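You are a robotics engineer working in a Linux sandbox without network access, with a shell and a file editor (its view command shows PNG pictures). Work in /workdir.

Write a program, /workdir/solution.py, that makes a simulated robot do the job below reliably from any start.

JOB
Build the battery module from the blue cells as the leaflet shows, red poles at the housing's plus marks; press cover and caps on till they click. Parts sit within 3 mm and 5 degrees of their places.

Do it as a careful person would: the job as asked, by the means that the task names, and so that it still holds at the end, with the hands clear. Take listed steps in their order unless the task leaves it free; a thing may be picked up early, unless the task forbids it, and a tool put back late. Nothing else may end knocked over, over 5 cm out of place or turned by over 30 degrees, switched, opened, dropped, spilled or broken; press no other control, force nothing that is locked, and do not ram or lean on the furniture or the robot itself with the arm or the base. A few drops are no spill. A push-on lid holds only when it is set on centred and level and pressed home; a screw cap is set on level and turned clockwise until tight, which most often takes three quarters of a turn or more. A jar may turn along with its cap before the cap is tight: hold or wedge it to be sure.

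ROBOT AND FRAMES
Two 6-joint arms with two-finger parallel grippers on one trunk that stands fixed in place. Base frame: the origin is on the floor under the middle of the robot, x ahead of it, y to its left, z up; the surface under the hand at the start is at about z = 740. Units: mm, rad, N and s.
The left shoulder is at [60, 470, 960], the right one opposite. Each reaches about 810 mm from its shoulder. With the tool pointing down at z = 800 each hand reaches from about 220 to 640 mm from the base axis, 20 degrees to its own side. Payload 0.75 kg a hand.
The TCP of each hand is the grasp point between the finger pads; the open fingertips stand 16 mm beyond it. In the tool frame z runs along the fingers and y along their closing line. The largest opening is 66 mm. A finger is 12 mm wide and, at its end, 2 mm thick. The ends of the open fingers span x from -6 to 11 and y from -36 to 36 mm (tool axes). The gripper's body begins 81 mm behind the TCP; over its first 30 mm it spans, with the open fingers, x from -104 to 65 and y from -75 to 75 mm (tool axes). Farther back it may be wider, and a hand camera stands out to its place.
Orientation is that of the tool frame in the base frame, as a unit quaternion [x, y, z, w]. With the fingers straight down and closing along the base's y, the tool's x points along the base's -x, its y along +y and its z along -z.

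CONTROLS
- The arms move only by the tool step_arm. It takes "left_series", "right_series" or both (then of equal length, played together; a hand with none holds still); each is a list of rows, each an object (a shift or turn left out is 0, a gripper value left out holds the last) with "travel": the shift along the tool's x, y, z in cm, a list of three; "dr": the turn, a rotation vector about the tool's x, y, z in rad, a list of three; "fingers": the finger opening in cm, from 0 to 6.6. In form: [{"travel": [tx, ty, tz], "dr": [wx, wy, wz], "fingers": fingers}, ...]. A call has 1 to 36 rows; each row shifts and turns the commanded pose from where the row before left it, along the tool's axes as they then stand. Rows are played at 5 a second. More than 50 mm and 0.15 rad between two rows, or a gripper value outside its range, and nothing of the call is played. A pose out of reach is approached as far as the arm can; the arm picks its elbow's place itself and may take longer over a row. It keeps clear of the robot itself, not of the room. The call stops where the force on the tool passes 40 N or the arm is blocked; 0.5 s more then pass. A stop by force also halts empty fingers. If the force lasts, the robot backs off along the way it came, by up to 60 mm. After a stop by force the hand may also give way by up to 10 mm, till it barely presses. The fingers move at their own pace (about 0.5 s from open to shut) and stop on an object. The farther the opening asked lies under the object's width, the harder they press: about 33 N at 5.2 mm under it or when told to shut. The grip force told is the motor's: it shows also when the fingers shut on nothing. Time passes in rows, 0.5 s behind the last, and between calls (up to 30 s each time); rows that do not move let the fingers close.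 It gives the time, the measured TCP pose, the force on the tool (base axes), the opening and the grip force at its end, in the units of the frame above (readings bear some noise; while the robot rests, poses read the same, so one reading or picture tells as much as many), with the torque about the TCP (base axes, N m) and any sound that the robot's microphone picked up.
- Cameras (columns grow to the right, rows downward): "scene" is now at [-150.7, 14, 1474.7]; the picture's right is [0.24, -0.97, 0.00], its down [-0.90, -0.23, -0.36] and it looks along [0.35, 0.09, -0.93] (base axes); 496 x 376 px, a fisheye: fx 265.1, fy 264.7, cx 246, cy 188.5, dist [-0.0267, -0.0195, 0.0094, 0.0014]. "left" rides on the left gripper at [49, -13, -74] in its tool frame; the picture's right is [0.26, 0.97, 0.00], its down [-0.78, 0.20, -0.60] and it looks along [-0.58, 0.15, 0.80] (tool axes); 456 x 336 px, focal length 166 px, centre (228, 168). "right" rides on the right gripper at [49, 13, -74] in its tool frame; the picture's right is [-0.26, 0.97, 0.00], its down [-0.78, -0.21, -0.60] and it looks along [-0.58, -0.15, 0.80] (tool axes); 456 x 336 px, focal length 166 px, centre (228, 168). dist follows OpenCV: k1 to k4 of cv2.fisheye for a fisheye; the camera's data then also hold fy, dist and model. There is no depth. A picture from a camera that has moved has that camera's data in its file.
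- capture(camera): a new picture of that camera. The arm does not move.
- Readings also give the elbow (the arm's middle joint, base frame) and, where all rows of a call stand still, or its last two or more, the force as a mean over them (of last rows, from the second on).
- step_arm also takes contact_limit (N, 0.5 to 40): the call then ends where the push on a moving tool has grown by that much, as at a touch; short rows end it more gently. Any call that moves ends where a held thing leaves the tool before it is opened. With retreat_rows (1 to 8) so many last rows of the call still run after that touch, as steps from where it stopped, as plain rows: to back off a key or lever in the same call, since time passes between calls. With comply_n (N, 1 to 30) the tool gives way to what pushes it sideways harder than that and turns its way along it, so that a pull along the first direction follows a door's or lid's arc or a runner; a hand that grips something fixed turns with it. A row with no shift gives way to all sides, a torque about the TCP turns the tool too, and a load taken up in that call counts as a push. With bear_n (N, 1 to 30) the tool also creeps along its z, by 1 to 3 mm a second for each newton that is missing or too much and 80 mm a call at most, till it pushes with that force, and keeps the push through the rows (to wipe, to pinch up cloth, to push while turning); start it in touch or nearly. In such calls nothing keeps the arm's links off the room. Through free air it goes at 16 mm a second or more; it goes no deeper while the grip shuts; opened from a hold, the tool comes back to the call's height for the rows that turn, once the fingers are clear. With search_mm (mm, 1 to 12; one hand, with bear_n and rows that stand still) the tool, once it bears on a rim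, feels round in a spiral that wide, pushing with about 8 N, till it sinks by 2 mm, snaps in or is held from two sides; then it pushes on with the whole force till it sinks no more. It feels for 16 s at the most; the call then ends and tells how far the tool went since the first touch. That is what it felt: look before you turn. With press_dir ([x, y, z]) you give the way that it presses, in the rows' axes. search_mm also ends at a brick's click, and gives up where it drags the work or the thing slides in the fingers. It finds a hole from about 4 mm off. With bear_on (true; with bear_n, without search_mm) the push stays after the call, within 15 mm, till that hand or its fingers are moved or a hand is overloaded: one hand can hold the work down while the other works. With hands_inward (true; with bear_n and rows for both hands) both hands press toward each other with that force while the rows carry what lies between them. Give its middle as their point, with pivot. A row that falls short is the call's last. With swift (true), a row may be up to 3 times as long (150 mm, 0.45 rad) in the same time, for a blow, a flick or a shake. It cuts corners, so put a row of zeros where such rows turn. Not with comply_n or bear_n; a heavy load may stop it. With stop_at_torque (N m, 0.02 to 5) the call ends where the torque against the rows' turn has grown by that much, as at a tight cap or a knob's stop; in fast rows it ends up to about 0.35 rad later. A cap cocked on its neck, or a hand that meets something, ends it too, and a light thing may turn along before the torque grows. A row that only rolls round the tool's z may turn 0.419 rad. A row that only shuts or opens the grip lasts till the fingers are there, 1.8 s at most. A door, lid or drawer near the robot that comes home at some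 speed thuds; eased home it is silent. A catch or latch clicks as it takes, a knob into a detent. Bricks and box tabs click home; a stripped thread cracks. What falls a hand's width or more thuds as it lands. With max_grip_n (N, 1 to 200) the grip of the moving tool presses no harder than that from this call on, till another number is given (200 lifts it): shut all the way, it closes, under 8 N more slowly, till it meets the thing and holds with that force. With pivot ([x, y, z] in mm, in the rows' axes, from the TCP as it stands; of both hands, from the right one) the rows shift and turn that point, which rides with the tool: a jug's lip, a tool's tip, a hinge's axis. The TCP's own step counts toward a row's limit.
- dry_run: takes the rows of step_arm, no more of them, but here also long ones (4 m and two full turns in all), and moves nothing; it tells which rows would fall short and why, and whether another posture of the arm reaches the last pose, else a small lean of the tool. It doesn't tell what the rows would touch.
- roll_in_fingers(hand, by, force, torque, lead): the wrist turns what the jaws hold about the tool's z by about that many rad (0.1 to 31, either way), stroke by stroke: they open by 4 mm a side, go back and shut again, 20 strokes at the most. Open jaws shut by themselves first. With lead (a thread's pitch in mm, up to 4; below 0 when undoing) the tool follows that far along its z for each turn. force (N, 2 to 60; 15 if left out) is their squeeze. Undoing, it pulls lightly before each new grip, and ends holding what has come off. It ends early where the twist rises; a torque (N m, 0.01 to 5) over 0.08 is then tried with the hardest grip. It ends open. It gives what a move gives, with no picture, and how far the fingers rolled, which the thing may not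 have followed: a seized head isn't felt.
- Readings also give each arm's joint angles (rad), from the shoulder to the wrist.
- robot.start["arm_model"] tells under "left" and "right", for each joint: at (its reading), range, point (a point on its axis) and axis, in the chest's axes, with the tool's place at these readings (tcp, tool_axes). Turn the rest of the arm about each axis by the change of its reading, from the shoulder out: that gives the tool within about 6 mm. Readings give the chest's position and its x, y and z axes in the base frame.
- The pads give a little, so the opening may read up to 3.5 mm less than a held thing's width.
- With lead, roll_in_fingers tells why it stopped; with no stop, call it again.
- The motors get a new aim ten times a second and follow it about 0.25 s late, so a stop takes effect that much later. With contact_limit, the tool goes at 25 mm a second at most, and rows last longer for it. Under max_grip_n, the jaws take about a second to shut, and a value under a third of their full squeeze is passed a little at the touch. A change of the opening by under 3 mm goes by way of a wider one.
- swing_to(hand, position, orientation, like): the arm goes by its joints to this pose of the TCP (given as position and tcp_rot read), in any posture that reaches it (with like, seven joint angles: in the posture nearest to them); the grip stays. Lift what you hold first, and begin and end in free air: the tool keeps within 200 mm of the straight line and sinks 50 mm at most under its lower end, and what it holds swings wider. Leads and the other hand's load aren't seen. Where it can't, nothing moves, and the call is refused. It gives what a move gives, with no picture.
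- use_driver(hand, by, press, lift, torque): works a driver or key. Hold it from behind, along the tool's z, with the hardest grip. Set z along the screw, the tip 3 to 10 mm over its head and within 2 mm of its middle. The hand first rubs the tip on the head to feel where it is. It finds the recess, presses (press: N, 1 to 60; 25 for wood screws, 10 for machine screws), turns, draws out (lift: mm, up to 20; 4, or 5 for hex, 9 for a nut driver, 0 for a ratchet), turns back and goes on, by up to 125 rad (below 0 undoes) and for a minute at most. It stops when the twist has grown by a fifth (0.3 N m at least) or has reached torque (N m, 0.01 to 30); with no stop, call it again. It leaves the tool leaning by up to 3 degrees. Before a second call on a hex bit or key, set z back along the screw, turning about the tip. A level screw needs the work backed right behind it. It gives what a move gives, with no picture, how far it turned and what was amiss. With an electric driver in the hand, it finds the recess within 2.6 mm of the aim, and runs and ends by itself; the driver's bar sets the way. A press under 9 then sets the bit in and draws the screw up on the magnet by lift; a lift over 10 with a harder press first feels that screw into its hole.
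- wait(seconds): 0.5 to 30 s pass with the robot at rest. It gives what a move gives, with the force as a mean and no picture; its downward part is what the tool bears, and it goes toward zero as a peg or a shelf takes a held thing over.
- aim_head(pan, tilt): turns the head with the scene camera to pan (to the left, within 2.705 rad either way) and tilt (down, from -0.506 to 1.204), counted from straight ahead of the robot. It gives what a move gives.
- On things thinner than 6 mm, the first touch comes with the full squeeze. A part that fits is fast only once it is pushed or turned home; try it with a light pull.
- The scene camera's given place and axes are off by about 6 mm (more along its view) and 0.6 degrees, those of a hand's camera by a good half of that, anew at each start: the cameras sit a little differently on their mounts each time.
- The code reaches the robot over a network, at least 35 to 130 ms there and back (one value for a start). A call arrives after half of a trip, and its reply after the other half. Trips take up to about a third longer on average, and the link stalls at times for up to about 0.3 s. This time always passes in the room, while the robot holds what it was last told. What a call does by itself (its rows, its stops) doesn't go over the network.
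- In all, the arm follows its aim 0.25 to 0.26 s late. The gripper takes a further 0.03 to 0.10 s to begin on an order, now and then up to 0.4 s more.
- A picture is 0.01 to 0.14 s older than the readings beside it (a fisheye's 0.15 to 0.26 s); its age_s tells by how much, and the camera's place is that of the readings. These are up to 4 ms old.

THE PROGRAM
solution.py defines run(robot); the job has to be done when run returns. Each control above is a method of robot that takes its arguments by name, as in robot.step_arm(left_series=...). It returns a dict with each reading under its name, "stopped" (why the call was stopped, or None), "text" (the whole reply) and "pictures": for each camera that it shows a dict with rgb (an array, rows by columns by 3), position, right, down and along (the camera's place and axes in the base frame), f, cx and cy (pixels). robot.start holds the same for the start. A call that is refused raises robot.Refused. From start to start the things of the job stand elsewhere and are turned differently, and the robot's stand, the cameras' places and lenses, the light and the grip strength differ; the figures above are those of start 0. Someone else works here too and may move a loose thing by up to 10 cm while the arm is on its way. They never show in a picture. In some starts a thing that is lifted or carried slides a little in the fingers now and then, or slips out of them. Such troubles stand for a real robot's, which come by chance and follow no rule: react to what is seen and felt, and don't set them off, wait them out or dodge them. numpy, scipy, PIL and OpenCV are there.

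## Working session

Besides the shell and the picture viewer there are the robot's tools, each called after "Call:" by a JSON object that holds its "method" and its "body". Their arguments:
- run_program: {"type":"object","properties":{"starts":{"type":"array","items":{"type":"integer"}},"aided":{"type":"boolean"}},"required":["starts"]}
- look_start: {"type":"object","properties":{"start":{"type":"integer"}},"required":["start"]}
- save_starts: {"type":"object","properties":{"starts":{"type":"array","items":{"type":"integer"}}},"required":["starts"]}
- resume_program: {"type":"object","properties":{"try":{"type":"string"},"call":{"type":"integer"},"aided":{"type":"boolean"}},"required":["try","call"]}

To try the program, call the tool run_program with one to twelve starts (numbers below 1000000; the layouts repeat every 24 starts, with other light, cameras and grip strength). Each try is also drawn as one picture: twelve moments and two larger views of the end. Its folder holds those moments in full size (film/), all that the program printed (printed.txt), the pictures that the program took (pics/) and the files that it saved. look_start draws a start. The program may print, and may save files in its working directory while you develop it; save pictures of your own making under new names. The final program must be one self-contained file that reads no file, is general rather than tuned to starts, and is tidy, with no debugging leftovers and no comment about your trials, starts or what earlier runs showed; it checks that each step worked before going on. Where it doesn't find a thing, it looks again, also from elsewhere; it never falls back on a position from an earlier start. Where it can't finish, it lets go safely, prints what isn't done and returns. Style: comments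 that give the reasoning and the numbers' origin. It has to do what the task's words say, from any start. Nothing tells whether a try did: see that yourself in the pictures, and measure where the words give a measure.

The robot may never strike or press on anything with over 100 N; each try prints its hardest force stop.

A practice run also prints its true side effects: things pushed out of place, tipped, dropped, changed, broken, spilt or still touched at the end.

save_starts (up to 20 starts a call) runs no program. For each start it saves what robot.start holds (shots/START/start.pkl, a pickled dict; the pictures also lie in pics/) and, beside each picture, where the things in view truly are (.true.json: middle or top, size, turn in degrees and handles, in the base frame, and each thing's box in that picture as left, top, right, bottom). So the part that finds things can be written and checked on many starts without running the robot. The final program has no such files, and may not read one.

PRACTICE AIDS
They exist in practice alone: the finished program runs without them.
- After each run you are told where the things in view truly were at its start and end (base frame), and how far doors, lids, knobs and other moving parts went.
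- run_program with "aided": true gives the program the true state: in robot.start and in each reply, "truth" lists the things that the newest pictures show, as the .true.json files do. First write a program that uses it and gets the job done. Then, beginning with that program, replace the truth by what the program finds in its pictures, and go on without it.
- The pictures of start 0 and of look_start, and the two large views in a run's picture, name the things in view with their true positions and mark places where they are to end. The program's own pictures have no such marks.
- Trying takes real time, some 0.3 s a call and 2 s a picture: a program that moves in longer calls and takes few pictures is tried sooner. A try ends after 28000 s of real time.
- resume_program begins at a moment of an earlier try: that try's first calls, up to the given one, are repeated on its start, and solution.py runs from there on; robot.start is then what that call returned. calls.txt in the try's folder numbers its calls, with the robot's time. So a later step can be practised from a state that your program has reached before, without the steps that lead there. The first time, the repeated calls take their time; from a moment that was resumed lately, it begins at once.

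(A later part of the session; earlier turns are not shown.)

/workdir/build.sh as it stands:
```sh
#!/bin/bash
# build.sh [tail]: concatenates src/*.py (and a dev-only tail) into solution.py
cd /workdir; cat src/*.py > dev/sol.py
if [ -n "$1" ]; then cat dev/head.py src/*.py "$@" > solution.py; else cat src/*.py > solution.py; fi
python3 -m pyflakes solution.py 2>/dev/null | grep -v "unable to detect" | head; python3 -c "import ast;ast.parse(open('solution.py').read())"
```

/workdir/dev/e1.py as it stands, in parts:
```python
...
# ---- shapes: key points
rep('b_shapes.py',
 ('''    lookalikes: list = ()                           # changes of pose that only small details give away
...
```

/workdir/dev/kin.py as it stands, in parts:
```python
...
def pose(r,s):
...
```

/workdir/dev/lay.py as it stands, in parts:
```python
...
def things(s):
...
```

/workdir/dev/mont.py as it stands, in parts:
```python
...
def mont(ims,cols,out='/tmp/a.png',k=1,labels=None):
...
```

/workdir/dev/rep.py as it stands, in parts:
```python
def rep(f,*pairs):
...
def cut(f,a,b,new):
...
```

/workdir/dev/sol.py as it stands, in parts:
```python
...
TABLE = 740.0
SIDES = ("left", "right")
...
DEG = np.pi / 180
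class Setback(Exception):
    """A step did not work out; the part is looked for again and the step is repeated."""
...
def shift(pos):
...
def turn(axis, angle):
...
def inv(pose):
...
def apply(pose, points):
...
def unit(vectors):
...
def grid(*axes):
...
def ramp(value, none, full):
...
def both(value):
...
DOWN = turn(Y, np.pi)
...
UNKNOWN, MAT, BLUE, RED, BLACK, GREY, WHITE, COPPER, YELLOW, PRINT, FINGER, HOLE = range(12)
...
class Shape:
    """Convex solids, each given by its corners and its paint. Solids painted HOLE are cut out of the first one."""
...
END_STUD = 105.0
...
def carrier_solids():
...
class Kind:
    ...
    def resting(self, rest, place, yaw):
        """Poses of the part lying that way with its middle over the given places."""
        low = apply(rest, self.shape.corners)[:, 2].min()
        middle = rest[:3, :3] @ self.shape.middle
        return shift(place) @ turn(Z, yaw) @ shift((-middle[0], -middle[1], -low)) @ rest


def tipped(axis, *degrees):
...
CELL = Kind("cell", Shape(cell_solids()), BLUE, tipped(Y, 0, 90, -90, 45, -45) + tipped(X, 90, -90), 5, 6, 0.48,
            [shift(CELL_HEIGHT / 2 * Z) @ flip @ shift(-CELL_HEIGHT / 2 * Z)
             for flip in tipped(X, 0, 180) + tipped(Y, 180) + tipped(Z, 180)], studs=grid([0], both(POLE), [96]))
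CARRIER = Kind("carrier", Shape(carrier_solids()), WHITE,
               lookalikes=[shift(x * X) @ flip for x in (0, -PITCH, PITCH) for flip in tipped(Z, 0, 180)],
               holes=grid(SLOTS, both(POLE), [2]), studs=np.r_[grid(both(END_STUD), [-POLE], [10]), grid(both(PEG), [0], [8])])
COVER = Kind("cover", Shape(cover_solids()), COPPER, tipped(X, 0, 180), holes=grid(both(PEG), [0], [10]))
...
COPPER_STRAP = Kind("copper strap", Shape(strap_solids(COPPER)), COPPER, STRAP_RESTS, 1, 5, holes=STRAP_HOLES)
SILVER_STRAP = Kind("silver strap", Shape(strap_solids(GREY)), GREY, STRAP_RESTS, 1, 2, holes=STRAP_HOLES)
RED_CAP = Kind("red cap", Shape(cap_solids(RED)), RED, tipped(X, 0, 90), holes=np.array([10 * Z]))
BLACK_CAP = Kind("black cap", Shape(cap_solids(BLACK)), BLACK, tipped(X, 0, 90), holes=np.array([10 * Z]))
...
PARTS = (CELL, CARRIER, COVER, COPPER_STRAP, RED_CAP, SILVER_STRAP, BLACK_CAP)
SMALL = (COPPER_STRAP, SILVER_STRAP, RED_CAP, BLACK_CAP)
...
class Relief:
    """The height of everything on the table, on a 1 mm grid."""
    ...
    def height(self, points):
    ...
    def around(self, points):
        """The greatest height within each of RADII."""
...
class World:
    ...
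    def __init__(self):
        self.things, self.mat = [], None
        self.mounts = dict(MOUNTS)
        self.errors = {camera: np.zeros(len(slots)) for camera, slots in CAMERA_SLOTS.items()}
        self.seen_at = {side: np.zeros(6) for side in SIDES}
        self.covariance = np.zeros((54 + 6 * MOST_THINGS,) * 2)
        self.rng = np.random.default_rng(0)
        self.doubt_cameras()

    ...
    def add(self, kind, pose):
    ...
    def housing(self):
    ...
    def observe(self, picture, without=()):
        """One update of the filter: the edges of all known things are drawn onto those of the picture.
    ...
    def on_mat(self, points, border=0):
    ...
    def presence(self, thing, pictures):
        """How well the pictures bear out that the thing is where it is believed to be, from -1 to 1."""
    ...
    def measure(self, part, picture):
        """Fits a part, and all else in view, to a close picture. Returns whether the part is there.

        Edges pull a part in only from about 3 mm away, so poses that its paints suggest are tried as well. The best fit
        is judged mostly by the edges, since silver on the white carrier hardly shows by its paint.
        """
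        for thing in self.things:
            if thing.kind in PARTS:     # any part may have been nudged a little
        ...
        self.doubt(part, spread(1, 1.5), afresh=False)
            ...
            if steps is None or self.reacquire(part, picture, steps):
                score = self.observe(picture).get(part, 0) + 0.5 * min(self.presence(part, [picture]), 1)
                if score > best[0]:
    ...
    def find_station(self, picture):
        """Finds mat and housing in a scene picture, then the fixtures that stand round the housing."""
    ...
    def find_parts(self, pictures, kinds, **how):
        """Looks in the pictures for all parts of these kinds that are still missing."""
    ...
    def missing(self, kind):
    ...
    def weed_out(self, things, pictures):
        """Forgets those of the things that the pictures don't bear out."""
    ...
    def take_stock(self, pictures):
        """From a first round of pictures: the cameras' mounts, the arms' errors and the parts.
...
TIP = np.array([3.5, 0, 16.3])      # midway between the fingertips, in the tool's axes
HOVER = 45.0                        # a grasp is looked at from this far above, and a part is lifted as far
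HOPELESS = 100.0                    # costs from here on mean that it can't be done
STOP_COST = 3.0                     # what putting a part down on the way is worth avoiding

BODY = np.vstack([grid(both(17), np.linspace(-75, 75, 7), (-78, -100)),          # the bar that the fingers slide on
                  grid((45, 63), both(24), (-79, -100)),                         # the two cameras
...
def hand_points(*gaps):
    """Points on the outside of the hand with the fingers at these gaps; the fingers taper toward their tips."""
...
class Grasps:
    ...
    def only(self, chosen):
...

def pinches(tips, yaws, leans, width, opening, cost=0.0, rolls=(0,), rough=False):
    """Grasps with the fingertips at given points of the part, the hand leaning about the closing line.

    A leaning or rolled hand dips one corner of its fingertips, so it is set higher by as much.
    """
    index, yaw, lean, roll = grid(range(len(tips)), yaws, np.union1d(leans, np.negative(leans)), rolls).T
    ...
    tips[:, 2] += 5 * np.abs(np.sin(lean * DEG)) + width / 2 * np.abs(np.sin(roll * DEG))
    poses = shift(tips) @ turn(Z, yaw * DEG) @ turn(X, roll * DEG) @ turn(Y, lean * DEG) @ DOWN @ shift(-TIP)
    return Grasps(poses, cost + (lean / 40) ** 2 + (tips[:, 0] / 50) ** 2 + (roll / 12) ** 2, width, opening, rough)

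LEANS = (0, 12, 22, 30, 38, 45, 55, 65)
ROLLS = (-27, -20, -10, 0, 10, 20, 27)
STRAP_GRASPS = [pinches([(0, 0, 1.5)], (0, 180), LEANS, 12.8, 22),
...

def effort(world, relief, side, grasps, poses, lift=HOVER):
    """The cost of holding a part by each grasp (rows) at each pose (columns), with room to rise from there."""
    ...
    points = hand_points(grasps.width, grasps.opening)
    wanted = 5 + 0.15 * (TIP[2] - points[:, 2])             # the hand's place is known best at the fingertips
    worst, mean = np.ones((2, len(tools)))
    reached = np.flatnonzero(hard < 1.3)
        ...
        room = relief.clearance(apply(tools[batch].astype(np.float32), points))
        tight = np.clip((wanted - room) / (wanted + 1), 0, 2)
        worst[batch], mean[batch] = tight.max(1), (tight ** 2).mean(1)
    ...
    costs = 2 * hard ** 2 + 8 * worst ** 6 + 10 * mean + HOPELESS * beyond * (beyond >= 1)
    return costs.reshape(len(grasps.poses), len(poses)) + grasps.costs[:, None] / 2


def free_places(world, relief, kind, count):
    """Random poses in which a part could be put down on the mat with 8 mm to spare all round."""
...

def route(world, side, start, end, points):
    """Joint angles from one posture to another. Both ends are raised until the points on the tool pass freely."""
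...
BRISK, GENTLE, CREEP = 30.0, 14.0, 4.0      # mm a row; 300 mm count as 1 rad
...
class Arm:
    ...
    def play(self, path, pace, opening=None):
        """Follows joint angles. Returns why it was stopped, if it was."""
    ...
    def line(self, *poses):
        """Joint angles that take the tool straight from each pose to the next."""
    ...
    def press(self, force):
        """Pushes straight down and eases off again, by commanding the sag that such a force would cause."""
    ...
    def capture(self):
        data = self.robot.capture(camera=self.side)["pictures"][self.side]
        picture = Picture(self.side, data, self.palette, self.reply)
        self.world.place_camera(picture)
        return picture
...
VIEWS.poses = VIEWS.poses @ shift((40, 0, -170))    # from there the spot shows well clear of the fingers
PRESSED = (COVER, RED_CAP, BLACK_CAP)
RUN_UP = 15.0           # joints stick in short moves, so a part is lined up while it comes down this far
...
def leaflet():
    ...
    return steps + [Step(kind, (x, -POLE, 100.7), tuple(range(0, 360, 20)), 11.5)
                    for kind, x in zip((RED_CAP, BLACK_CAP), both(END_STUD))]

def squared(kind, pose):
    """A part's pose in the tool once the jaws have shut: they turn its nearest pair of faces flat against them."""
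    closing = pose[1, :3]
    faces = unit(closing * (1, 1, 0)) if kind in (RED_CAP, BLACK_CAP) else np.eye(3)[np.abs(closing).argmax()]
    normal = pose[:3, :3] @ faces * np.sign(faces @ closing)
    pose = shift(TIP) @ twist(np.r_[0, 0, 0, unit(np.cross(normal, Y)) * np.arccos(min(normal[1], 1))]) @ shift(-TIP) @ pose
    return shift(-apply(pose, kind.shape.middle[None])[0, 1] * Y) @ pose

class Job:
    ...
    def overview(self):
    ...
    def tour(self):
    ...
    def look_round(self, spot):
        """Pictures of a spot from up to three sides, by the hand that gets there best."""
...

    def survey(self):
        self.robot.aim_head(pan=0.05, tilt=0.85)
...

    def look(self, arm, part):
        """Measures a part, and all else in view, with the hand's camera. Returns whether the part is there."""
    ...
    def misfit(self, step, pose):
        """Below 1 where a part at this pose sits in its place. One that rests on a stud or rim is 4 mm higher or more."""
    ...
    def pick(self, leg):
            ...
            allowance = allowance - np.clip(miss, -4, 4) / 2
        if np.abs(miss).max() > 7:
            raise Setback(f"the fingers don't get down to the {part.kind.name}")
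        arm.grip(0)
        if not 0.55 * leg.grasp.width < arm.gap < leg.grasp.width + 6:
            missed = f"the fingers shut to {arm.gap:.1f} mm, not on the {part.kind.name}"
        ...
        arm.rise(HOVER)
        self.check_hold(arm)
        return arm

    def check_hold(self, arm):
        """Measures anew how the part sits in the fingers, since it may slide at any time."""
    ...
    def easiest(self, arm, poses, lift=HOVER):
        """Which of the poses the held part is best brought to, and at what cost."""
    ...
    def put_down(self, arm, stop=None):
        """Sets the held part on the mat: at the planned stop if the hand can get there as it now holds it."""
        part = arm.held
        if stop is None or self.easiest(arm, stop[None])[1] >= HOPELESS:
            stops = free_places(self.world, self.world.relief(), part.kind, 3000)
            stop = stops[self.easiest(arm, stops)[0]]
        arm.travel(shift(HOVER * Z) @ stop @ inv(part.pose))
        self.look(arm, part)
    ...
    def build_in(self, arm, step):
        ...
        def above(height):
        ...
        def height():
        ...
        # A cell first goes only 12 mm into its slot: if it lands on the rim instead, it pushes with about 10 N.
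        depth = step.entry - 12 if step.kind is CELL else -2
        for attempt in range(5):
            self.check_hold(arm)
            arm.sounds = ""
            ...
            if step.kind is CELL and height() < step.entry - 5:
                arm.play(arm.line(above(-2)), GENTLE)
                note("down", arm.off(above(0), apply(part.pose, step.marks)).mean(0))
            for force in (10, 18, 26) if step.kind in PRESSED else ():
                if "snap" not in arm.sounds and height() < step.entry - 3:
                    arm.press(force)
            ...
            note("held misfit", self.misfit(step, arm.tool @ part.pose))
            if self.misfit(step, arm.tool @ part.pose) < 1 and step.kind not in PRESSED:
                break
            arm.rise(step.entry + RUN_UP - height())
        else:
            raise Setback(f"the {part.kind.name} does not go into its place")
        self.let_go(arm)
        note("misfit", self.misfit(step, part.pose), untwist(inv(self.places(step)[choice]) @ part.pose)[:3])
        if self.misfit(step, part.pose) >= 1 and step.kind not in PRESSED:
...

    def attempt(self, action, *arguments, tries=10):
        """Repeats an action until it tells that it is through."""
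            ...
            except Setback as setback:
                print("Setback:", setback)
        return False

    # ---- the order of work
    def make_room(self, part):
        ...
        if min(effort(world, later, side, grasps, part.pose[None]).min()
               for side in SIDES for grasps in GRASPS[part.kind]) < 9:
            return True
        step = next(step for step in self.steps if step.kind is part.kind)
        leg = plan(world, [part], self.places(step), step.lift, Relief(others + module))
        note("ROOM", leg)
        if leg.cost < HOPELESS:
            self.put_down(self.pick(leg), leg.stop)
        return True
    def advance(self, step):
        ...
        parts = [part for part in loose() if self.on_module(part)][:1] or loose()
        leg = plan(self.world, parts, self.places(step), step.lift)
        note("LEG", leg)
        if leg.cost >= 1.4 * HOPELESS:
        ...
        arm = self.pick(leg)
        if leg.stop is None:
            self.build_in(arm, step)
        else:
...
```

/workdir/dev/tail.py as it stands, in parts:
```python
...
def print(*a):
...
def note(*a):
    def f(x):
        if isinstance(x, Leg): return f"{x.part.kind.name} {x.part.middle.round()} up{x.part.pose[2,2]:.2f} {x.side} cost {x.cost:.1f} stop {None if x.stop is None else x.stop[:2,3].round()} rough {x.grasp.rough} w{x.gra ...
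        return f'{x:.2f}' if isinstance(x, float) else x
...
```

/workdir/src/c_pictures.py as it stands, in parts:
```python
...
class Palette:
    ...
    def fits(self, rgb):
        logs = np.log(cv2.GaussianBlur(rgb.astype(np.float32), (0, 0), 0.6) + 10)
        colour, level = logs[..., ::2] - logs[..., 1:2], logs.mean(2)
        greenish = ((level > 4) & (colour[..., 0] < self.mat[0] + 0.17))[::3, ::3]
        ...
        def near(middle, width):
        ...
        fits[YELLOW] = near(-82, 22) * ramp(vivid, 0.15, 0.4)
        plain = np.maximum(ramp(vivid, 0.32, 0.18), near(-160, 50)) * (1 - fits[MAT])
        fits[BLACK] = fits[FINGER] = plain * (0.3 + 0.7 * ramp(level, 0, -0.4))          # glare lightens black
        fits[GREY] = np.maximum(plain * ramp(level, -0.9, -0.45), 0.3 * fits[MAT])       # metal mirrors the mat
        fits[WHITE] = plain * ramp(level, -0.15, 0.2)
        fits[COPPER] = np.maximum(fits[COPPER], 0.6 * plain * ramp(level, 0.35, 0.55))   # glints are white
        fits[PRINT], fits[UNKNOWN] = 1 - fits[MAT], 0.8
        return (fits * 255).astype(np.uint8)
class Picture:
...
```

```bash
cd /workdir && awk '/LEG carrier/{c=1} /LEG copper/{c=0} c' runs/016_start108/trace.txt | sed -E 's/ q \[.*//' | grep -v -E "gap66|miss \[" | cut -c1-190; grep -B12 -A3 UNEXPL runs/016_start108/trace.txt | sed -E 's/ at \[.*//' | cut -c1-170
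```

```text
 LEG carrier [ 553. -318.  762.] up1.00 right cost 2.3 stop None rough False w58.4 lean 12
    look#51 carrier held=False ok=True pres 0.88 agree 0.57 d [ 0.3 -0.1 -0.1] [-0.5  0.1  0.1] true [278.  56.  15.] yaw 0 tilt 0 err [-1.2  0.2  0.6]
    call#191 t430 r n2  gap57.2 F[8 4 6]  
    call#192 t432 r n7  gap57.2 F[ 3  2 -6]  
    look#52 carrier held=True ok=True pres 0.83 agree 0.76 d [ 0.1 -0.   0.2] [ 0.  -0.2 -0.1] true [278.  55.  60.] yaw 0 tilt 0 err [-1.3  0.7  0.6]
    call#194 t438 r n22  gap57.2 F[-8 -6 -2]  
    CALL#195 t440 r n22  gap0.0 F[8 6 2] stopped in row 9 (right hand): the held thing left the tool; the commanded pose is now the measured one ['stopped in row 9 (right hand):the held thin
Setback: stopped in row 9 (right hand): the held thing left the tool; the commanded pose is now the measured one
    call#196 t444 r n15  gap65.8 F[13 12  2]  
    call#198 t451 r n30  gap65.8 F[13 11  1]  
    call#200 t458 r n30  gap65.8 F[8 6 0]  
    call#201 t464 r n30  gap65.8 F[ 8  7 -1]  
SEARCHED carrier [ 530.5 -125.7    0. ] -> [([623.0, -148.0, 769.0], np.float64(0.94))]  true [99. 96. 65.] yaw 70 tilt 32 err [  8.6  31.4 -41.4]
 LEG carrier [ 623. -148.  769.] up0.94 right cost 5.5 stop None rough False w58.4 lean 10
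    call#203 t472 r n29  gap65.8 F[-4 -2  1]  
    call#204 t478 r n29  gap65.8 F[-16 -11   0]  
    look#53 carrier held=False ok=True pres 0.60 agree 0.00/0.62 d [17.5  2.5 22.8] [  7.1 -10.8   2.1] true [99. 96. 65.] yaw 70 tilt 32 err [  8.   24.1 -14.8]
Setback: the carrier lies otherwise than was thought
 LEG carrier [ 616. -148.  796.] up0.85 right cost 13.0 stop [ 329. -174.] rough True w59 lean 14
    call#206 t484 r n21  gap65.8 F[0 2 4]  
    call#207 t489 r n21  gap65.8 F[1 1 4]  
    look#54 carrier held=False ok=True pres 0.83 agree 0.78 d [ 0.1 -0.4  0.1] [ 0.  -0.3 -0. ] true [99. 96. 65.] yaw 70 tilt 32 err [  7.6  24.2 -14.7]
    call#209 t491 r n7  gap65.8 F[0 1 3]  
    call#210 t493 r n2  gap57.5 F[-9 -4  2]  
    call#211 t495 r n7  gap57.5 F[ 2  1 -7]  
    look#55 carrier held=True ok=False pres 0.60 agree 0.06 d [0. 0. 0.] [0. 0. 0.] true [103. 103. 105.] yaw 86 tilt 31 err [ -0.1  18.5 -13.3]
Setback: the carrier doesn't sit in the hand as it should
    call#213 t502 r n30  gap57.5 F[1 2 3]  
    look#56 carrier held=True ok=False pres -0.24 agree 0.07/0.07/0.09 d [0. 0. 0.] [0. 0. 0.] true [  93. -159.   49.] yaw 8 tilt 5 err [21.2  2.7 -1.3]
    call#215 t506 r n10  gap57.5 F[-2 -4  7]  
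    look#57 carrier held=False ok=False pres 0.68 agree 0.01 d [0. 0. 0.] [0. 0. 0.] true [  92. -159.    3.] yaw 8 tilt 0 err [21.   3.1  1.6]
Setback: the carrier did not stay where it was put
SEARCHED carrier [ 339.6 -155.8  750.7] -> [([335.0, -135.0, 751.0], np.float64(1.0))]  true [  92. -159.    3.] yaw 8 tilt 0 err [ 0.2 -0.9  2. ]
 LEG carrier [ 335. -135.  751.] up1.00 right cost 2.7 stop None rough False w58.4 lean 13
    look#58 carrier held=False ok=True pres 0.93 agree 0.85 d [ 0.1  0.1 -1.7] [-2.4 -0.6 -0.4] true [  92. -159.    3.] yaw 8 tilt 0 err [ 0.1 -0.3  0.4]
    call#228 t536 r n7  gap65.8 F[-5 -4  7]  
    call#229 t537 r n2  gap57.2 F[-3 -3  6]  
    call#230 t539 r n7  gap57.2 F[ 0  0 -7]  
    look#59 carrier held=True ok=True pres 0.90 agree 0.70 d [-0.1  0.1 -0.4] [ 0.2  0.1 -0. ] true [  92. -159.   47.] yaw 8 tilt 0 err [-0.4  0.5 -0.2]
    CALL#232 t543 r n17  gap0.0 F[10  8  3] stopped in row 12 (right hand): the held thing left the tool; the commanded pose is now the measured one ['heard:thud', 'stopped in row 12 (right 
Setback: stopped in row 12 (right hand): the held thing left the tool; the commanded pose is now the measured one
    call#233 t547 r n19  gap65.8 F[-2 -3  0]  
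    call#235 t553 r n25  gap65.8 F[-5 -4  0]  
    call#237 t558 r n22  gap65.8 F[ -9 -10  -3]  
    call#238 t564 r n22  gap65.8 F[-10 -12  -3]  
SEARCHED carrier [408.8 -94.5   0. ] -> [([404.0, -85.0, 762.0], np.float64(0.98))]  true [ 43. -92.  16.] yaw 9 tilt 6 err [-0.3  1.1  0.5]
 LEG carrier [404. -85. 762.] up0.98 left cost 10.1 stop None rough False w58.4 lean 27
    call#240 t570 r n26  gap65.8 F[ 4 -1  3]  
    look#60 carrier held=False ok=True pres 0.79 agree 0.66 d [-0.5  1.3 -0.4] [13.  -0.5  0.1] true [ 43. -92.  16.] yaw 9 tilt 6 err [-0.7  0.2  0.1]
    call#244 t582 l n2  gap57.0 F[-1  0  3]  
    call#245 t584 l n7  gap57.0 F[ 1 -3 -6]  
    look#61 carrier held=True ok=True pres 0.53 agree 0.71 d [0.7 0.1 0.1] [ 0.2 -0.2  0. ] true [ 43. -92.  59.] yaw 9 tilt 6 err [-0.8 -0.1  0. ]
    call#247 t588 l n12  gap57.0 F[ 4 -2  4]  
    look#62 carrier held=True ok=True pres 0.31 agree 0.73 d [ 0.1 -0.   0.1] [ 0.1  0.2 -0. ] true [ -5.   5. 129.] yaw 0 tilt 0 err [ 0.3 -0.1 -0.3]
    call#249 t591 l n11  gap57.0 F[ 5 -4  5]  
   down [-0.1 -1.3  0.3]
    look#63 carrier held=True ok=True pres 0.39 agree 0.78 d [-0.2 -0.1 -0.5] [ 0.1  0.2 -0. ] true [  1.   1. 103.] yaw 0 tilt 0 err [-0.2 -0.5 -0.5]
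   held misfit 0.30
    look#64 carrier held=False ok=True pres 0.48 agree 0.91 d [-0.2  0.3  0.3] [-0.2 -0.3  0. ] true [  1.   1. 103.] yaw 0 tilt 0 err [-0.5 -0.2 -0.2]
   misfit 0.23 [ 0.8  0.5 -0.2]
      miss [ 0.7 -0.3 -0. ] q [ 1.   3.3 -2.  -0.1 -0.5 -0.9] way [-1. -1.  1. -1.  1.  1.] fr [1.03]
    call#59 t166 l n19  gap66.0 F[-11   2   2]  
      miss [-0.9  0.8 -0.4] q [ 2.6 -1.6  6.  -5.4 -0.8  6.5] way [-1.  1. -1. -1. -1. -1.] fr [0.92]
    look#7 cell held=False ok=True pres 0.76 agree 0.87 d [-0.1  0.7  0.9] [ 0.6  0.2 -0.9] true [-352.   43.   51.] yaw 8 tilt 0 err [-1.1  0.4  0.7]
    call#61 t168 l n7  gap66.0 F[-1  1  3]  
      miss [0.  0.3 0.7] q [ 1.7  0.4 -2.5  0.2  5.7  0.9] way [-1.  1.  1. -1. -1.  1.] fr [0.93]
    call#62 t170 l n2  gap57.8 F[5 2 4]  
    call#63 t172 l n7  gap57.8 F[-2  0 -9]  
      miss [-0.6 -1.2  0.4] q [ -0.6  -2.5   6.1 -10.2  -3.3   4. ] way [ 0.4 -1.  -1.   1.   1.  -1. ] fr [0.93]
    look#8 cell held=True ok=True pres 0.74 agree 0.86 d [ 0.6 -0.4 -0.9] [-0.4 -0.1  0.7] true [-351.   44.   96.] yaw 8 tilt 0 err [-0.5 -0.4  0.3]
    call#65 t177 l n21  gap57.8 F[ 9 -8  0]  
      miss [-1.7 -2.6 14.6] q [ -4.7 -17.2 -10.2   1.3   4.9   0.1] way [-1. -1.  1. -1. -1.  1.] fr [0.93]
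   UNEXPLAINED miss [ -5. -17. -10.   1.   5.   0.]
Setback: something is in the way of the left hand
    call#66 t180 l n11  gap57.8 F[ 11 -16  -6]  
      miss [ 1.1 -0.3  0.3] q [ 1.   1.4 -3.6  1.5  0.2 -2.1] way [-1. -1.  1. -1. -1.  1.] fr [0.93]
```

```bash
cd /workdir && grep -A12 UNEXPL runs/016_start108/trace.txt | grep look | cut -c1-170; grep "look#5[78] " runs/016_start105/trace.txt | cut -c1-170; grep -B1 "look#58 " runs/016_start105/trace.txt | head -1 | cut -c1-100; grep "LEG copper" runs/016_start105/trace.txt; cd dev; python3 -c "
import cv2
from mont import mont
fs=['016_start104/look014','016_start108/look009','016_start108/look055','016_start105/look058','016_start106/look021','016_start106/look025']
mont([cv2.imread(f'/workdir/runs/{f}.jpg')[...,::-1] for f in fs],3,k=.55,labels=fs)"
```

```text
    look#9 cell held=True ok=True pres 1.24 agree 0.84 d [-0.   0.2 -0.1] [ 0.1 -0.  -0.1] true [  57. -172.   91.] yaw -16 tilt 0 err [-0.1 -0.  -0.4]
    look#10 cell held=False ok=True pres 1.42 agree 0.86/0.86 d [-0.8  1.3  0.3] [ 0.7  0.6 -0. ] true [  58. -173.   45.] yaw -17 tilt 0 err [-0.9  0.4  0.2]
    look#57 carrier held=False ok=True pres 0.63 agree 0.88 d [-0.1 -0.1 -0.1] [ 0.   0.2 -0.1] true [ -1.  -1. 103.] yaw 0 tilt 0 err [0.8 0.8 0.1]
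    look#58 copper strap held=False ok=False pres -0.69 agree 0.00/0.07/-1.00 d [0. 0. 0.] [0. 0. 0.] true [265.  63.   0.] yaw 33 tilt 90 err [ 10.9 -14.6  11.9]
      miss [-0.4 -0.8  0.2] q [-2.3 -3.5  6.   3.3 -4.5 -6.1] way [-0.9  1.   1.   1.  -1.  -1. ] fr
 LEG copper strap [ 538. -330.  758.] up0.91 right cost 1.2 stop None rough False w12.8 lean 8
 LEG copper strap [ 329. -224.  745.] up1.00 right cost 2.0 stop None rough False w12.8 lean 30
 LEG copper strap [ 555. -205.  745.] up1.00 right cost 1.4 stop None rough False w12.8 lean 22
 LEG copper strap [338.  20. 745.] up1.00 right cost 1.2 stop None rough False w12.8 lean 12
 LEG copper strap [ 402. -125.  745.] up1.00 right cost 3.0 stop None rough False w12.8 lean 22
 LEG copper strap [ 554. -321.  746.] up0.00 right cost 111.0 stop None rough True w14 lean 25
```

View /tmp/a.png

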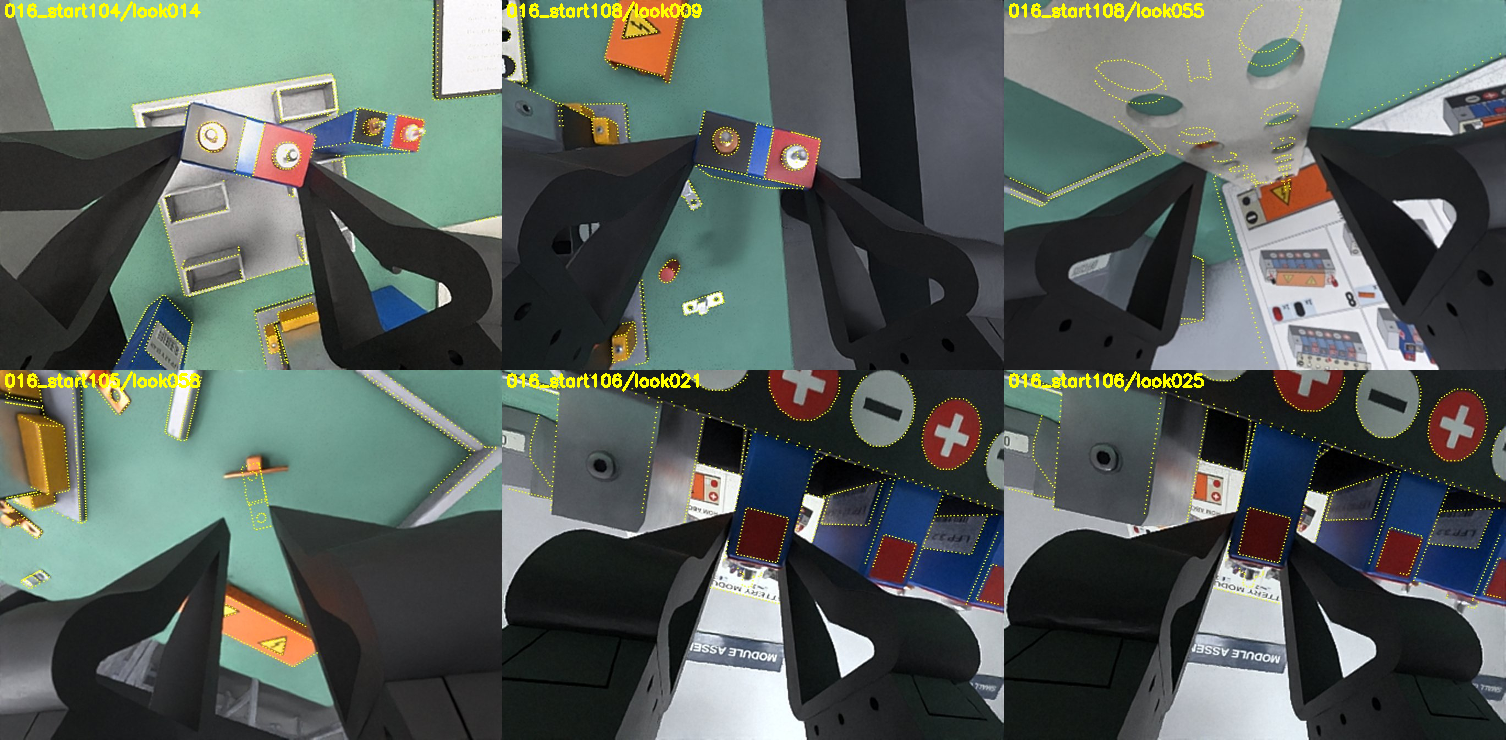

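```bash
cd /workdir && cat dev/grip1.py; sed -n 1,40p runs/012_start4/solution.py; ls runs/012_start4 runs/012_start4/pics | head -40
```

```text
import pickle
from vis0 import *
from kin import pose
from mont import mont
L=pickle.load(open('../runs/012_start4/log.pkl','rb'));ims=[]
for l in L:
    v=View(l['pic']);p,R=pose(l['r'],'left');d=p-v.pose[:3,3];d[2]=0;D=np.linalg.norm(d);d/=D;r=np.cross(d,[0,0,1])
    U,Z=np.meshgrid(np.arange(-130,130,.55),np.arange(200,-40,-.55))
    uv=v.project(apply(inv(v.pose),p+U[...,None]*r+Z[...,None]*[0,0,1])).astype(np.float32)
    im=cv2.remap((255*(v.rgb/255.)**.6).astype(np.uint8),uv,None,cv2.INTER_CUBIC)
    for u in range(-120,130,20): cv2.line(im,(int((u+130)/.55),0),(int((u+130)/.55),999),(255,255,0) if u==0 else (0,200,255),1) if u%40==0 else 0
    for z in range(0,200,40): cv2.line(im,(0,int((200-z)/.55)),(999,int((200-z)/.55)),(0,200,255),1)
    a=R.T@d;cv2.putText(im,'view dir in tool %.0f deg D %.0f'%(np.degrees(np.arctan2(a[1],a[0])),D),(4,16),0,.5,(255,0,0),2);ims.append(im)
mont(ims[:8],4);mont(ims[8:],4,'/tmp/b.png')
import sys; sys.path.insert(0,'/workdir/dev')
from ex import *
def run(robot):
    e=Ex(robot)
    for side,g in(('left',1),('right',-1)):
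        e.go(side,[220,g*560,1080],Rz(g*30)@DOWN)
    # observer: the free upper part of the picture looks level at the other gripper
    c,Rc=CAM['right'];Rc=Rot.from_matrix(Rc).as_matrix()
    look=np.array([np.cos(1.2),np.sin(1.2),0]);tgt=np.array([430,120,1050.])
    best=None
    for up in (1,-1):
        side_=np.cross([0,0,up],look)
        a=np.radians(31);along=np.cos(a)*look+np.sin(a)*side_;down=-np.sin(a)*look+np.cos(a)*side_
        Rw=np.array([np.cross(down,along),down,along]).T@Rc.T
        p=tgt-look*240-Rw@c
        qs=ik('right',p,Rw);print(up,p,qs)
        if qs and (best is None or p[0]>best[0][0]): best=(p,Rw,qs[0])
    e.swing('left',tgt-[0,0,65],Rz(114)@DOWN,like=[.75,.55,1,0,1.57,2.75])
    e.swing('right',*best)
    for w in (66,0):
        e.grip('left',w)
        for k in range(8):
            e.cap('right')
            if k<7:
                s=1 if w else -1
                e.r=robot.step_arm(left_series=[{'dr':[0,0,s*np.pi/8]}]*2+[{}]*2)
                print(q6(e.r,'left'))
        if w==66: pass
    e.save()
runs/012_start4:
calls.txt
film
film.png
log.pkl
pics
printed.txt
solution.py

runs/012_start4/pics:
000_left.json
000_left.png
000_right.json
000_right.png
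000_scene.json
000_scene.png
008_right.json
008_right.png
010_right.json
010_right.png
012_right.json
012_right.png
014_right.json
014_right.png
017_right.json
017_right.png
019_right.json
019_right.png
021_right.json
021_right.png
023_right.json
023_right.png
026_right.json
026_right.png
028_right.json
028_right.png
030_right.json
030_right.png
032_right.json
032_right.png
```

```bash
cd /workdir/dev && python3 grip1.py && python3 -c "
import cv2,numpy as np
a=cv2.imread('/tmp/a.png');b=cv2.imread('/tmp/b.png');h,w=a.shape[0]//2,a.shape[1]//4
T=lambda im,i:im[i//4*h:(i//4+1)*h,i%4*w:(i%4+1)*w]
cv2.imwrite('/tmp/a.png',np.vstack([np.hstack([T(a,0),T(a,4),T(a,2)]),np.hstack([T(b,7),T(b,3),T(b,5)])]))"
```

```text
(no output)
```

View /tmp/a.png

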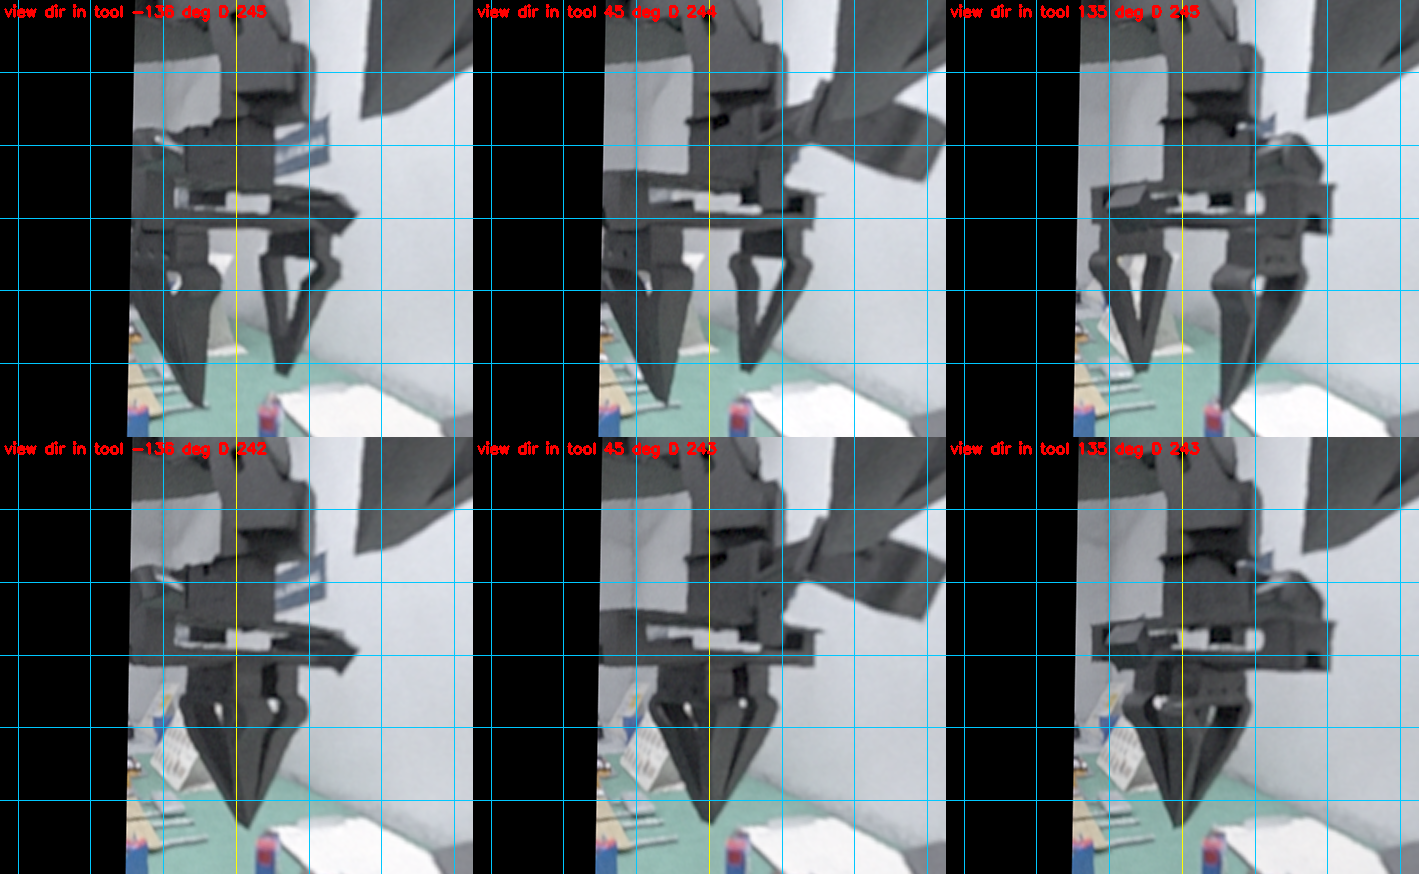

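```bash
cd /workdir/dev && cat > /tmp/e.py <<'E'
from rep import *
rep('c_pictures',
("""        logs = np.log(cv2.GaussianBlur(rgb.astype(np.float32), (0, 0), 0.6) + 10)
""","""        smooth = cv2.GaussianBlur(rgb.astype(np.float32), (0, 0), 0.6)
        logs = np.log(smooth + 10)
"""),
("""        plain = np.maximum(ramp(vivid, 0.32, 0.18), near(-160, 50)) * (1 - fits[MAT])
""","""        dull = np.maximum(ramp(vivid, 0.32, 0.18), near(-160, 50))
        plain = dull * (1 - fits[MAT])
"""),
("""        fits[COPPER] = np.maximum(fits[COPPER], 0.6 * plain * ramp(level, 0.35, 0.55))   # glints are white
""","""        # The rim of a black thing blurs into the mat; where copper glints, it turns yellow and then white.
        fits[BLACK] = np.maximum(fits[BLACK], dull * ramp(level, -0.2, -0.55))
        red, blue = smooth[..., 0], smooth[..., 2]
        glint = np.maximum(plain * ramp(level, 0.35, 0.55), ramp(red, 225, 245))
        fits[COPPER] = np.maximum(fits[COPPER], glint * (0.6 + 0.4 * ramp(red - blue, 20, 50)))
"""))
rep('d_world',
("""        self.things, self.mat = [], None
""","""        self.things, self.mat = [], None
        self.mishaps = []       # tool poses at which something went wrong
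"""),
("0.5 * min(self.presence(part, [picture]), 1)","0.5 * np.clip(self.presence(part, [picture]), 0, 1)"))
rep('e_plans',
("""STOP_COST = 3.0                     # what putting a part down on the way is worth avoiding
""","""STOP_COST = 3.0                     # what putting a part down on the way is worth avoiding
LAST_RESORT = 25.0                  # the cost of putting it down anywhere, in the hope that it then lies better
"""),
("np.linspace(-75, 75, 7), (-78, -100)),          #","np.linspace(-75, 75, 13), (-73, -98)),          #"),
("""def pinches(tips, yaws, leans, width, opening, cost=0.0, rolls=(0,), rough=False):""",
 """def pinches(tips, yaws, leans, width, opening, cost=0.0, rolls=(0,), rough=False):"""),
("""    A leaning or rolled hand dips one corner of its fingertips, so it is set higher by as much.
""","""    A leaning or rolled hand dips one corner of its fingertips, so it is set higher by as much. The more it leans, the
    farther it reaches past the point, or it would hold a small part by the very edge of its pads.
"""),
("""    poses = shift(tips) @ turn(Z, yaw * DEG) @ turn(X, roll * DEG) @ turn(Y, lean * DEG) @ DOWN @ shift(-TIP)
""","""    poses = (shift(tips) @ turn(Z, yaw * DEG) @ shift(np.outer(-4 * np.sin(lean * DEG), X)) @ turn(X, roll * DEG)
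             @ turn(Y, lean * DEG) @ DOWN @ shift(-TIP))
"""))
cut('e_plans','ROLLS = (','def effort(','''OVERTURNED = (135, 145, 160, 180)
SKEW = np.add.outer((0, 180), (-14, -7, 0, 7, 14)).ravel()
STRAP_GRASPS = [pinches([(0, 0, 1.5)], (0, 180), LEANS, 12.8, 22), pinches([(0, 0, 3.5)], (90, 270), LEANS, 8.6, 15, 0.7)]
CAP_GRASPS = [pinches([(0, 0, 6)], range(0, 360, 20), LEANS[::2], 15.5, 26)]
GRASPS = {CELL: [pinches([(0, 0, 71)], (0, 180), LEANS + (75,), 56, 66),
                 pinches([(-5, 0, 79), (5, 0, 79)], (0, 180), LEANS, 56, 66, 1.5),
                 pinches([(0, 0, 71)], (90, 270), LEANS[:6], 25, 36, 0.5),
                 pinches(grid([0], [0], (25, 45, 65)), SKEW, range(0, 180, 10), 57, 66, 3, (-14, -7, 0, 7, 14), True)],
          CARRIER: [pinches(grid((-60, -30, 0, 30, 60), [0], [0.8]), (0, 180), LEANS[:4], 58.4, 66),
                    pinches(grid(range(-90, 91, 15), [0], [0.8]), SKEW, LEANS[:6], 59, 66, 3, rough=True),
                    pinches(grid(range(-60, 61, 30), [0], [5]), SKEW, OVERTURNED, 59, 66, rough=True)],
          COVER: [pinches(grid((-50, -25, 0, 25, 50), [0], [4]), (0, 180), LEANS[:5], 58.2, 66),
                  pinches(grid(range(-60, 61, 15), [0], [4]), SKEW, LEANS[:6], 59, 66, 3, (-7, 0, 7), True),
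                  pinches(grid(range(-60, 61, 30), [0], [9]), SKEW, OVERTURNED, 59, 66, rough=True)],
          COPPER_STRAP: STRAP_GRASPS, SILVER_STRAP: STRAP_GRASPS, RED_CAP: CAP_GRASPS, BLACK_CAP: CAP_GRASPS}
FROM_ANY_SIDE = pinches([(0, 0, 3.3)], range(0, 360, 8), range(0, 61, 4), 15, 25, 3, (-27, -20, -10, 0, 10, 20, 27), True)


def grasps_of(part):
    """Those of its kind. A small part can also be pinched roughly, however it lies, wherever the fingers pass it."""
    if part.kind not in SMALL:
        return GRASPS[part.kind]
    tools = shift((*part.middle[:2], apply(part.pose, part.kind.shape.corners)[:, 2].min())) @ FROM_ANY_SIDE.poses
    fingertips = apply(tools, hand_points(FROM_ANY_SIDE.opening)[:48])
    passing = (TABLE + Relief([part]).around(fingertips)[..., 1] < fingertips[..., 2] + 1).all(1)
    return GRASPS[part.kind] + [replace(FROM_ANY_SIDE, poses=inv(part.pose) @ tools).only(passing)]


''')
rep('e_plans',
("""    wanted = 5 + 0.15 * (TIP[2] - points[:, 2])             # the hand's place is known best at the fingertips
""","""    back = TIP[2] - points[:, 2]                            # farther back the points are sparser and less well known
    needed, wanted = 0.06 * back - 1, 5 + 0.15 * back
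"""),
("(wanted - room) / (wanted + 1)","(wanted - room) / (wanted - needed)"),
("""    return costs.reshape(len(grasps.poses)""","""    for mishap in world.mishaps:        # within about 30 mm and 40 degrees of one, something else is tried first
        costs += 5 * ramp(np.linalg.norm((tools - mishap)[:, :3] * (30, 30, 30, 1), axis=(1, 2)), 40, 15)
    return costs.reshape(len(grasps.poses)"""))
cut('e_plans','def free_places(','def route(','''def free_places(world, relief, kind, count, tilt=0):
    """Random poses, tilted by up to so many degrees, in which a part could be put down with 8 mm to spare all round."""
    rests = np.array([kind.rests[k] for k in ((0, 0, 1, 2) if kind is CELL else (0,))] * count)[:count]
    random, middle = world.rng.uniform, world.housing.middle[1]
    yaws, spins = random(0, 2 * np.pi, (2, count))
    places = random((200, middle - 450, TABLE), (650, middle + 450, TABLE), (count, 3))
    poses = kind.resting(turn(X, random(0, tilt * DEG, count)) @ turn(Z, spins) @ rests, places, yaws)
    spots = apply(poses, kind.shape.spots[::6])
    return poses[(world.on_mat(spots, 12) & (relief.around(spots)[..., 3] == 0)).all(1)]


@dataclass
class Leg:
    """One pick and one place: in the module (home), at a stop on the mat, or else wherever there is room."""
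    cost: float
    part: Thing
    side: str
    grasp: Grasps
    home: bool
    stop: np.ndarray = None


def plan(world, part, goals, lift, later=None, stops=(1500, 6000)):
    """The first leg of the cheapest way to bring a part to one of the goals, trying so many stops on the mat.

    With later, the relief as it will be when the part's turn comes, the leg only takes it to a better place to wait.
    """
    relief, holds, picks = world.relief(part), [], []
    spots = apply(part.pose, part.kind.shape.spots)
    buried = 30 * np.mean(relief.height(spots) > spots[:, 2].max() + 1)
    for grasps in grasps_of(part):
        for side in SIDES:
            costs = effort(world, relief, side, grasps, part.pose[None])[:, 0] + buried
            best = np.argsort(costs)[:8 if grasps.rough else None]      # of the many rough grasps, a few will do
            holds, picks = holds + [(side, grasps.only(best))], np.r_[picks, costs[best]]
    rows = [(side, grasps.only([k])) for side, grasps in holds for k in range(len(grasps.poses))]

    def table(relief, poses, rise=HOVER):
        return np.vstack([effort(world, relief, side, grasps, poses, rise) for side, grasps in holds])

    home = table(relief, goals, lift).min(1) + [HOPELESS * grasp.rough for _, grasp in rows]
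    onward, via = np.full(len(rows), HOPELESS) if later else np.minimum(home, LAST_RESORT), [None] * len(rows)
    for count, enough in zip(stops, (STOP_COST + 4, LAST_RESORT)):
        if (picks + onward).min() < enough:
            break
        places = free_places(world, later or relief, part.kind, count)
        at_stop = table(later or relief, places)
        for _ in range(3):
            through = at_stop + (at_stop + np.minimum(home, onward)[:, None]).min(0) + STOP_COST
            for row in np.flatnonzero(through.min(1, initial=np.inf) < onward):
                onward[row], via[row] = through[row].min(), places[through[row].argmin()]
    row = (picks + onward).argmin()
    return Leg(picks[row] + onward[row], part, *rows[row], onward[row] == home[row], via[row])


''')
rep('b_shapes',
("""        low = apply(rest, self.shape.corners)[:, 2].min()
        middle = rest[:3, :3] @ self.shape.middle
        return shift(place) @ turn(Z, yaw) @ shift((-middle[0], -middle[1], -low)) @ rest
""","""        anchor = rest[..., :3, :3] @ self.shape.middle
        anchor[..., 2] = (rest[..., 2, :3] @ self.shape.corners.T).min(-1)
        return shift(place) @ turn(Z, yaw) @ shift(-anchor) @ rest
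"""),
("""CARRIER = Kind("carrier", Shape(carrier_solids()), WHITE,
""","""CARRIER = Kind("carrier", Shape(carrier_solids()), WHITE, tipped(X, 0, 163),      # on its back it rests on its studs
"""))
cut('g_job','    def survey(self):','    def look(self, arm, part):','''    def observed(self, pictures):
        pictures = list(pictures)
        for picture in pictures:
            self.world.observe(picture)
        return pictures

    def find_missing(self, kinds, pictures, near=None):
        """Finds missing parts in the pictures. What these bear out only weakly is looked at from close by."""
        world = self.world
        for _ in range(3):
            known = world.things.copy()
            world.find_parts(pictures, kinds, near=near, unusual=True)
            doubtful = [part for part in world.things if part not in known and world.presence(part, pictures) < 0.5]
            for part in doubtful:
                close = self.observed(self.look_round(part.middle))
                note("DOUBT", part.kind.name, part.middle, world.presence(part, pictures), world.presence(part, close))
                world.weed_out([part], close)
                pictures = pictures + close
            if all(part in world.things for part in doubtful):
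                return

    def survey(self):
        self.robot.aim_head(pan=0.05, tilt=0.85)
        picture = self.overview()
        self.world.find_station(picture)
        pictures = [picture, *self.tour()]
        self.world.take_stock(pictures)
        self.find_missing(PARTS, pictures)

    def search(self, kind, spot=None):
        """Looks for missing parts of a kind: round the spot where one was last, then over the whole mat."""
        pictures = []
        if spot is not None and self.world.missing(kind):
            pictures = self.observed(self.look_round(spot))
            self.find_missing([kind], pictures, (spot, 150))
        if self.world.missing(kind):
            self.find_missing([kind], pictures + self.observed(self.tour()))

''')
rep('g_job',
("""    closing = pose[1, :3]
    faces = unit(closing * (1, 1, 0)) if kind in (RED_CAP, BLACK_CAP) else np.eye(3)[np.abs(closing).argmax()]
""","""    closing = pose[1, :3]
    faces = np.eye(3)[np.abs(closing).argmax()]
    if kind in CAPS and not faces[2]:
        faces = unit(closing * (1, 1, 0))
"""),
("PRESSED = (COVER, RED_CAP, BLACK_CAP)","CAPS = (RED_CAP, BLACK_CAP)\nPRESSED = (COVER,) + CAPS"),
("zip((RED_CAP, BLACK_CAP), both(END_STUD))","zip(CAPS, both(END_STUD))"),
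("        if np.abs(miss).max() > 7:\n","        if np.abs(miss).max() > 4.5:\n"),
("0.55 * leg.grasp.width","0.45 * leg.grasp.width"),
("""        \"\"\"Sets the held part on the mat: at the planned stop if the hand can get there as it now holds it.\"\"\"
        part = arm.held
        if stop is None or self.easiest(arm, stop[None])[1] >= HOPELESS:
            stops = free_places(self.world, self.world.relief(), part.kind, 3000)
            stop = stops[self.easiest(arm, stops)[0]]
""","""        \"\"\"Sets the held part on the mat: at the planned stop, or else as nearly upright as the hand can hold it.\"\"\"
        part = arm.held
        for tilt in (0, 20, 40, 60, 90, 180):
            if stop is None or self.easiest(arm, stop[None])[1] >= HOPELESS:
                stops = free_places(self.world, self.world.relief(), part.kind, 6000, tilt)
                stop = stops[self.easiest(arm, stops)[0]]
"""),
("""        depth = step.entry - 12 if step.kind is CELL else -2
""","""        depth = step.entry - 12 if step.kind is CELL else -2
        arm.sounds = ""
"""),
("""            self.check_hold(arm)
            arm.sounds = ""
""","""            self.check_hold(arm)
"""),
("""                arm.play(arm.line(above(-2)), GENTLE)
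""","""                arm.play(arm.line(above(-2)), GENTLE)
                if height() > 2.5:
                    arm.press(10)
"""),
("""            if self.misfit(step, arm.tool @ part.pose) < 1 and step.kind not in PRESSED:
                break
""","""            # A cell that is nearly down slides the rest of the way by its own weight.
            if self.misfit(step, arm.tool @ part.pose) < (2.5 if step.kind is CELL else 1) and step.kind not in PRESSED:
                break
"""),
("""        else:
            raise Setback(f"the {part.kind.name} does not go into its place")
""","""        else:
            if step.kind in CAPS:       # both ends look alike, so it may well be upside down
                part.pose = part.pose @ shift(2 * step.kind.shape.middle) @ turn(X, np.pi)
            raise Setback(f"the {part.kind.name} does not go into its place")
"""),
("def attempt(self, action, *arguments, tries=10):","def attempt(self, action, *arguments, tries=16):"),
("""                print("Setback:", setback)
""","""                print("Setback:", setback)
                self.world.mishaps += [arm.tool for arm in self.arms.values()]
"""),
("""               for side in SIDES for grasps in GRASPS[part.kind]) < 9:
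""","""               for side in SIDES for grasps in GRASPS[part.kind] if not grasps.rough) < 6:
"""),
("plan(world, [part], self.places(step), step.lift, Relief(others + module))","plan(world, part, self.places(step), step.lift, Relief(others + module))"),
("""        if leg.cost < HOPELESS:
            self.put_down""","""        if leg.cost < HOPELESS:
            self.put_down"""),
("""        leg = plan(self.world, parts, self.places(step), step.lift)
""","""        goals = self.places(step)
        part = min(parts, key=lambda part: plan(self.world, part, goals, step.lift, stops=()).cost)
        leg = plan(self.world, part, goals, step.lift)
"""),
("        if leg.stop is None:\n            self.build_in","        if leg.home:\n            self.build_in"))
rep('f_arms',("""        data = self.robot.capture(camera=self.side)["pictures"][self.side]
        picture = Picture(self.side, data, self.palette, self.reply)
""","""        reply = self.robot.capture(camera=self.side)
        self.sounds += str(reply.get("heard", ""))
        picture = Picture(self.side, reply["pictures"][self.side], self.palette, self.reply)
"""))
E
cat rep.py; PYTHONPATH=. python3 /tmp/e.py && sed -i 's/cost {x.cost:.1f} stop/cost {x.cost:.1f} home {x.home} stop/' tail.py && cd .. && ./build.sh dev/tail.py; cat dev/tlook.py dev/tplan.py
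```

```text
def rep(f,*pairs):
    f='/workdir/src/'+f;s=open(f).read()
    for a,b in pairs:
        assert s.count(a)==1,(f,a,s.count(a))
        s=s.replace(a,b)
    open(f,'w').write(s)
def cut(f,a,b,new):
    f='/workdir/src/'+f;s=open(f).read()
    assert s.count(a)==1,(a,s.count(a));i=s.index(a);j=s.index(b,i) if b else len(s)
    open(f,'w').write(s[:i]+new+s[j:])Traceback (most recent call last):
  File "/tmp/e.py", line 2, in <module>
    rep('c_pictures',
    ~~~^^^^^^^^^^^^^^
    ("""        logs = np.log(cv2.GaussianBlur(rgb.astype(np.float32), (0, 0), 0.6) + 10)
    ^^^^^^^^^^^^^^^^^^^^^^^^^^^^^^^^^^^^^^^^^^^^^^^^^^^^^^^^^^^^^^^^^^^^^^^^^^^^^^^^^^^^^
    ...<12 lines>...
            fits[COPPER] = np.maximum(fits[COPPER], glint * (0.6 + 0.4 * ramp(red - blue, 20, 50)))
            ^^^^^^^^^^^^^^^^^^^^^^^^^^^^^^^^^^^^^^^^^^^^^^^^^^^^^^^^^^^^^^^^^^^^^^^^^^^^^^^^^^^^^^^
    """))
    ^^^^^
  File "/workdir/dev/rep.py", line 2, in rep
    f='/workdir/src/'+f;s=open(f).read()
                          ~~~~^^^
FileNotFoundError: [Errno 2] No such file or directory: '/workdir/src/c_pictures'
cat: dev/tlook.py: No such file or directory
cat: dev/tplan.py: No such file or directory
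```

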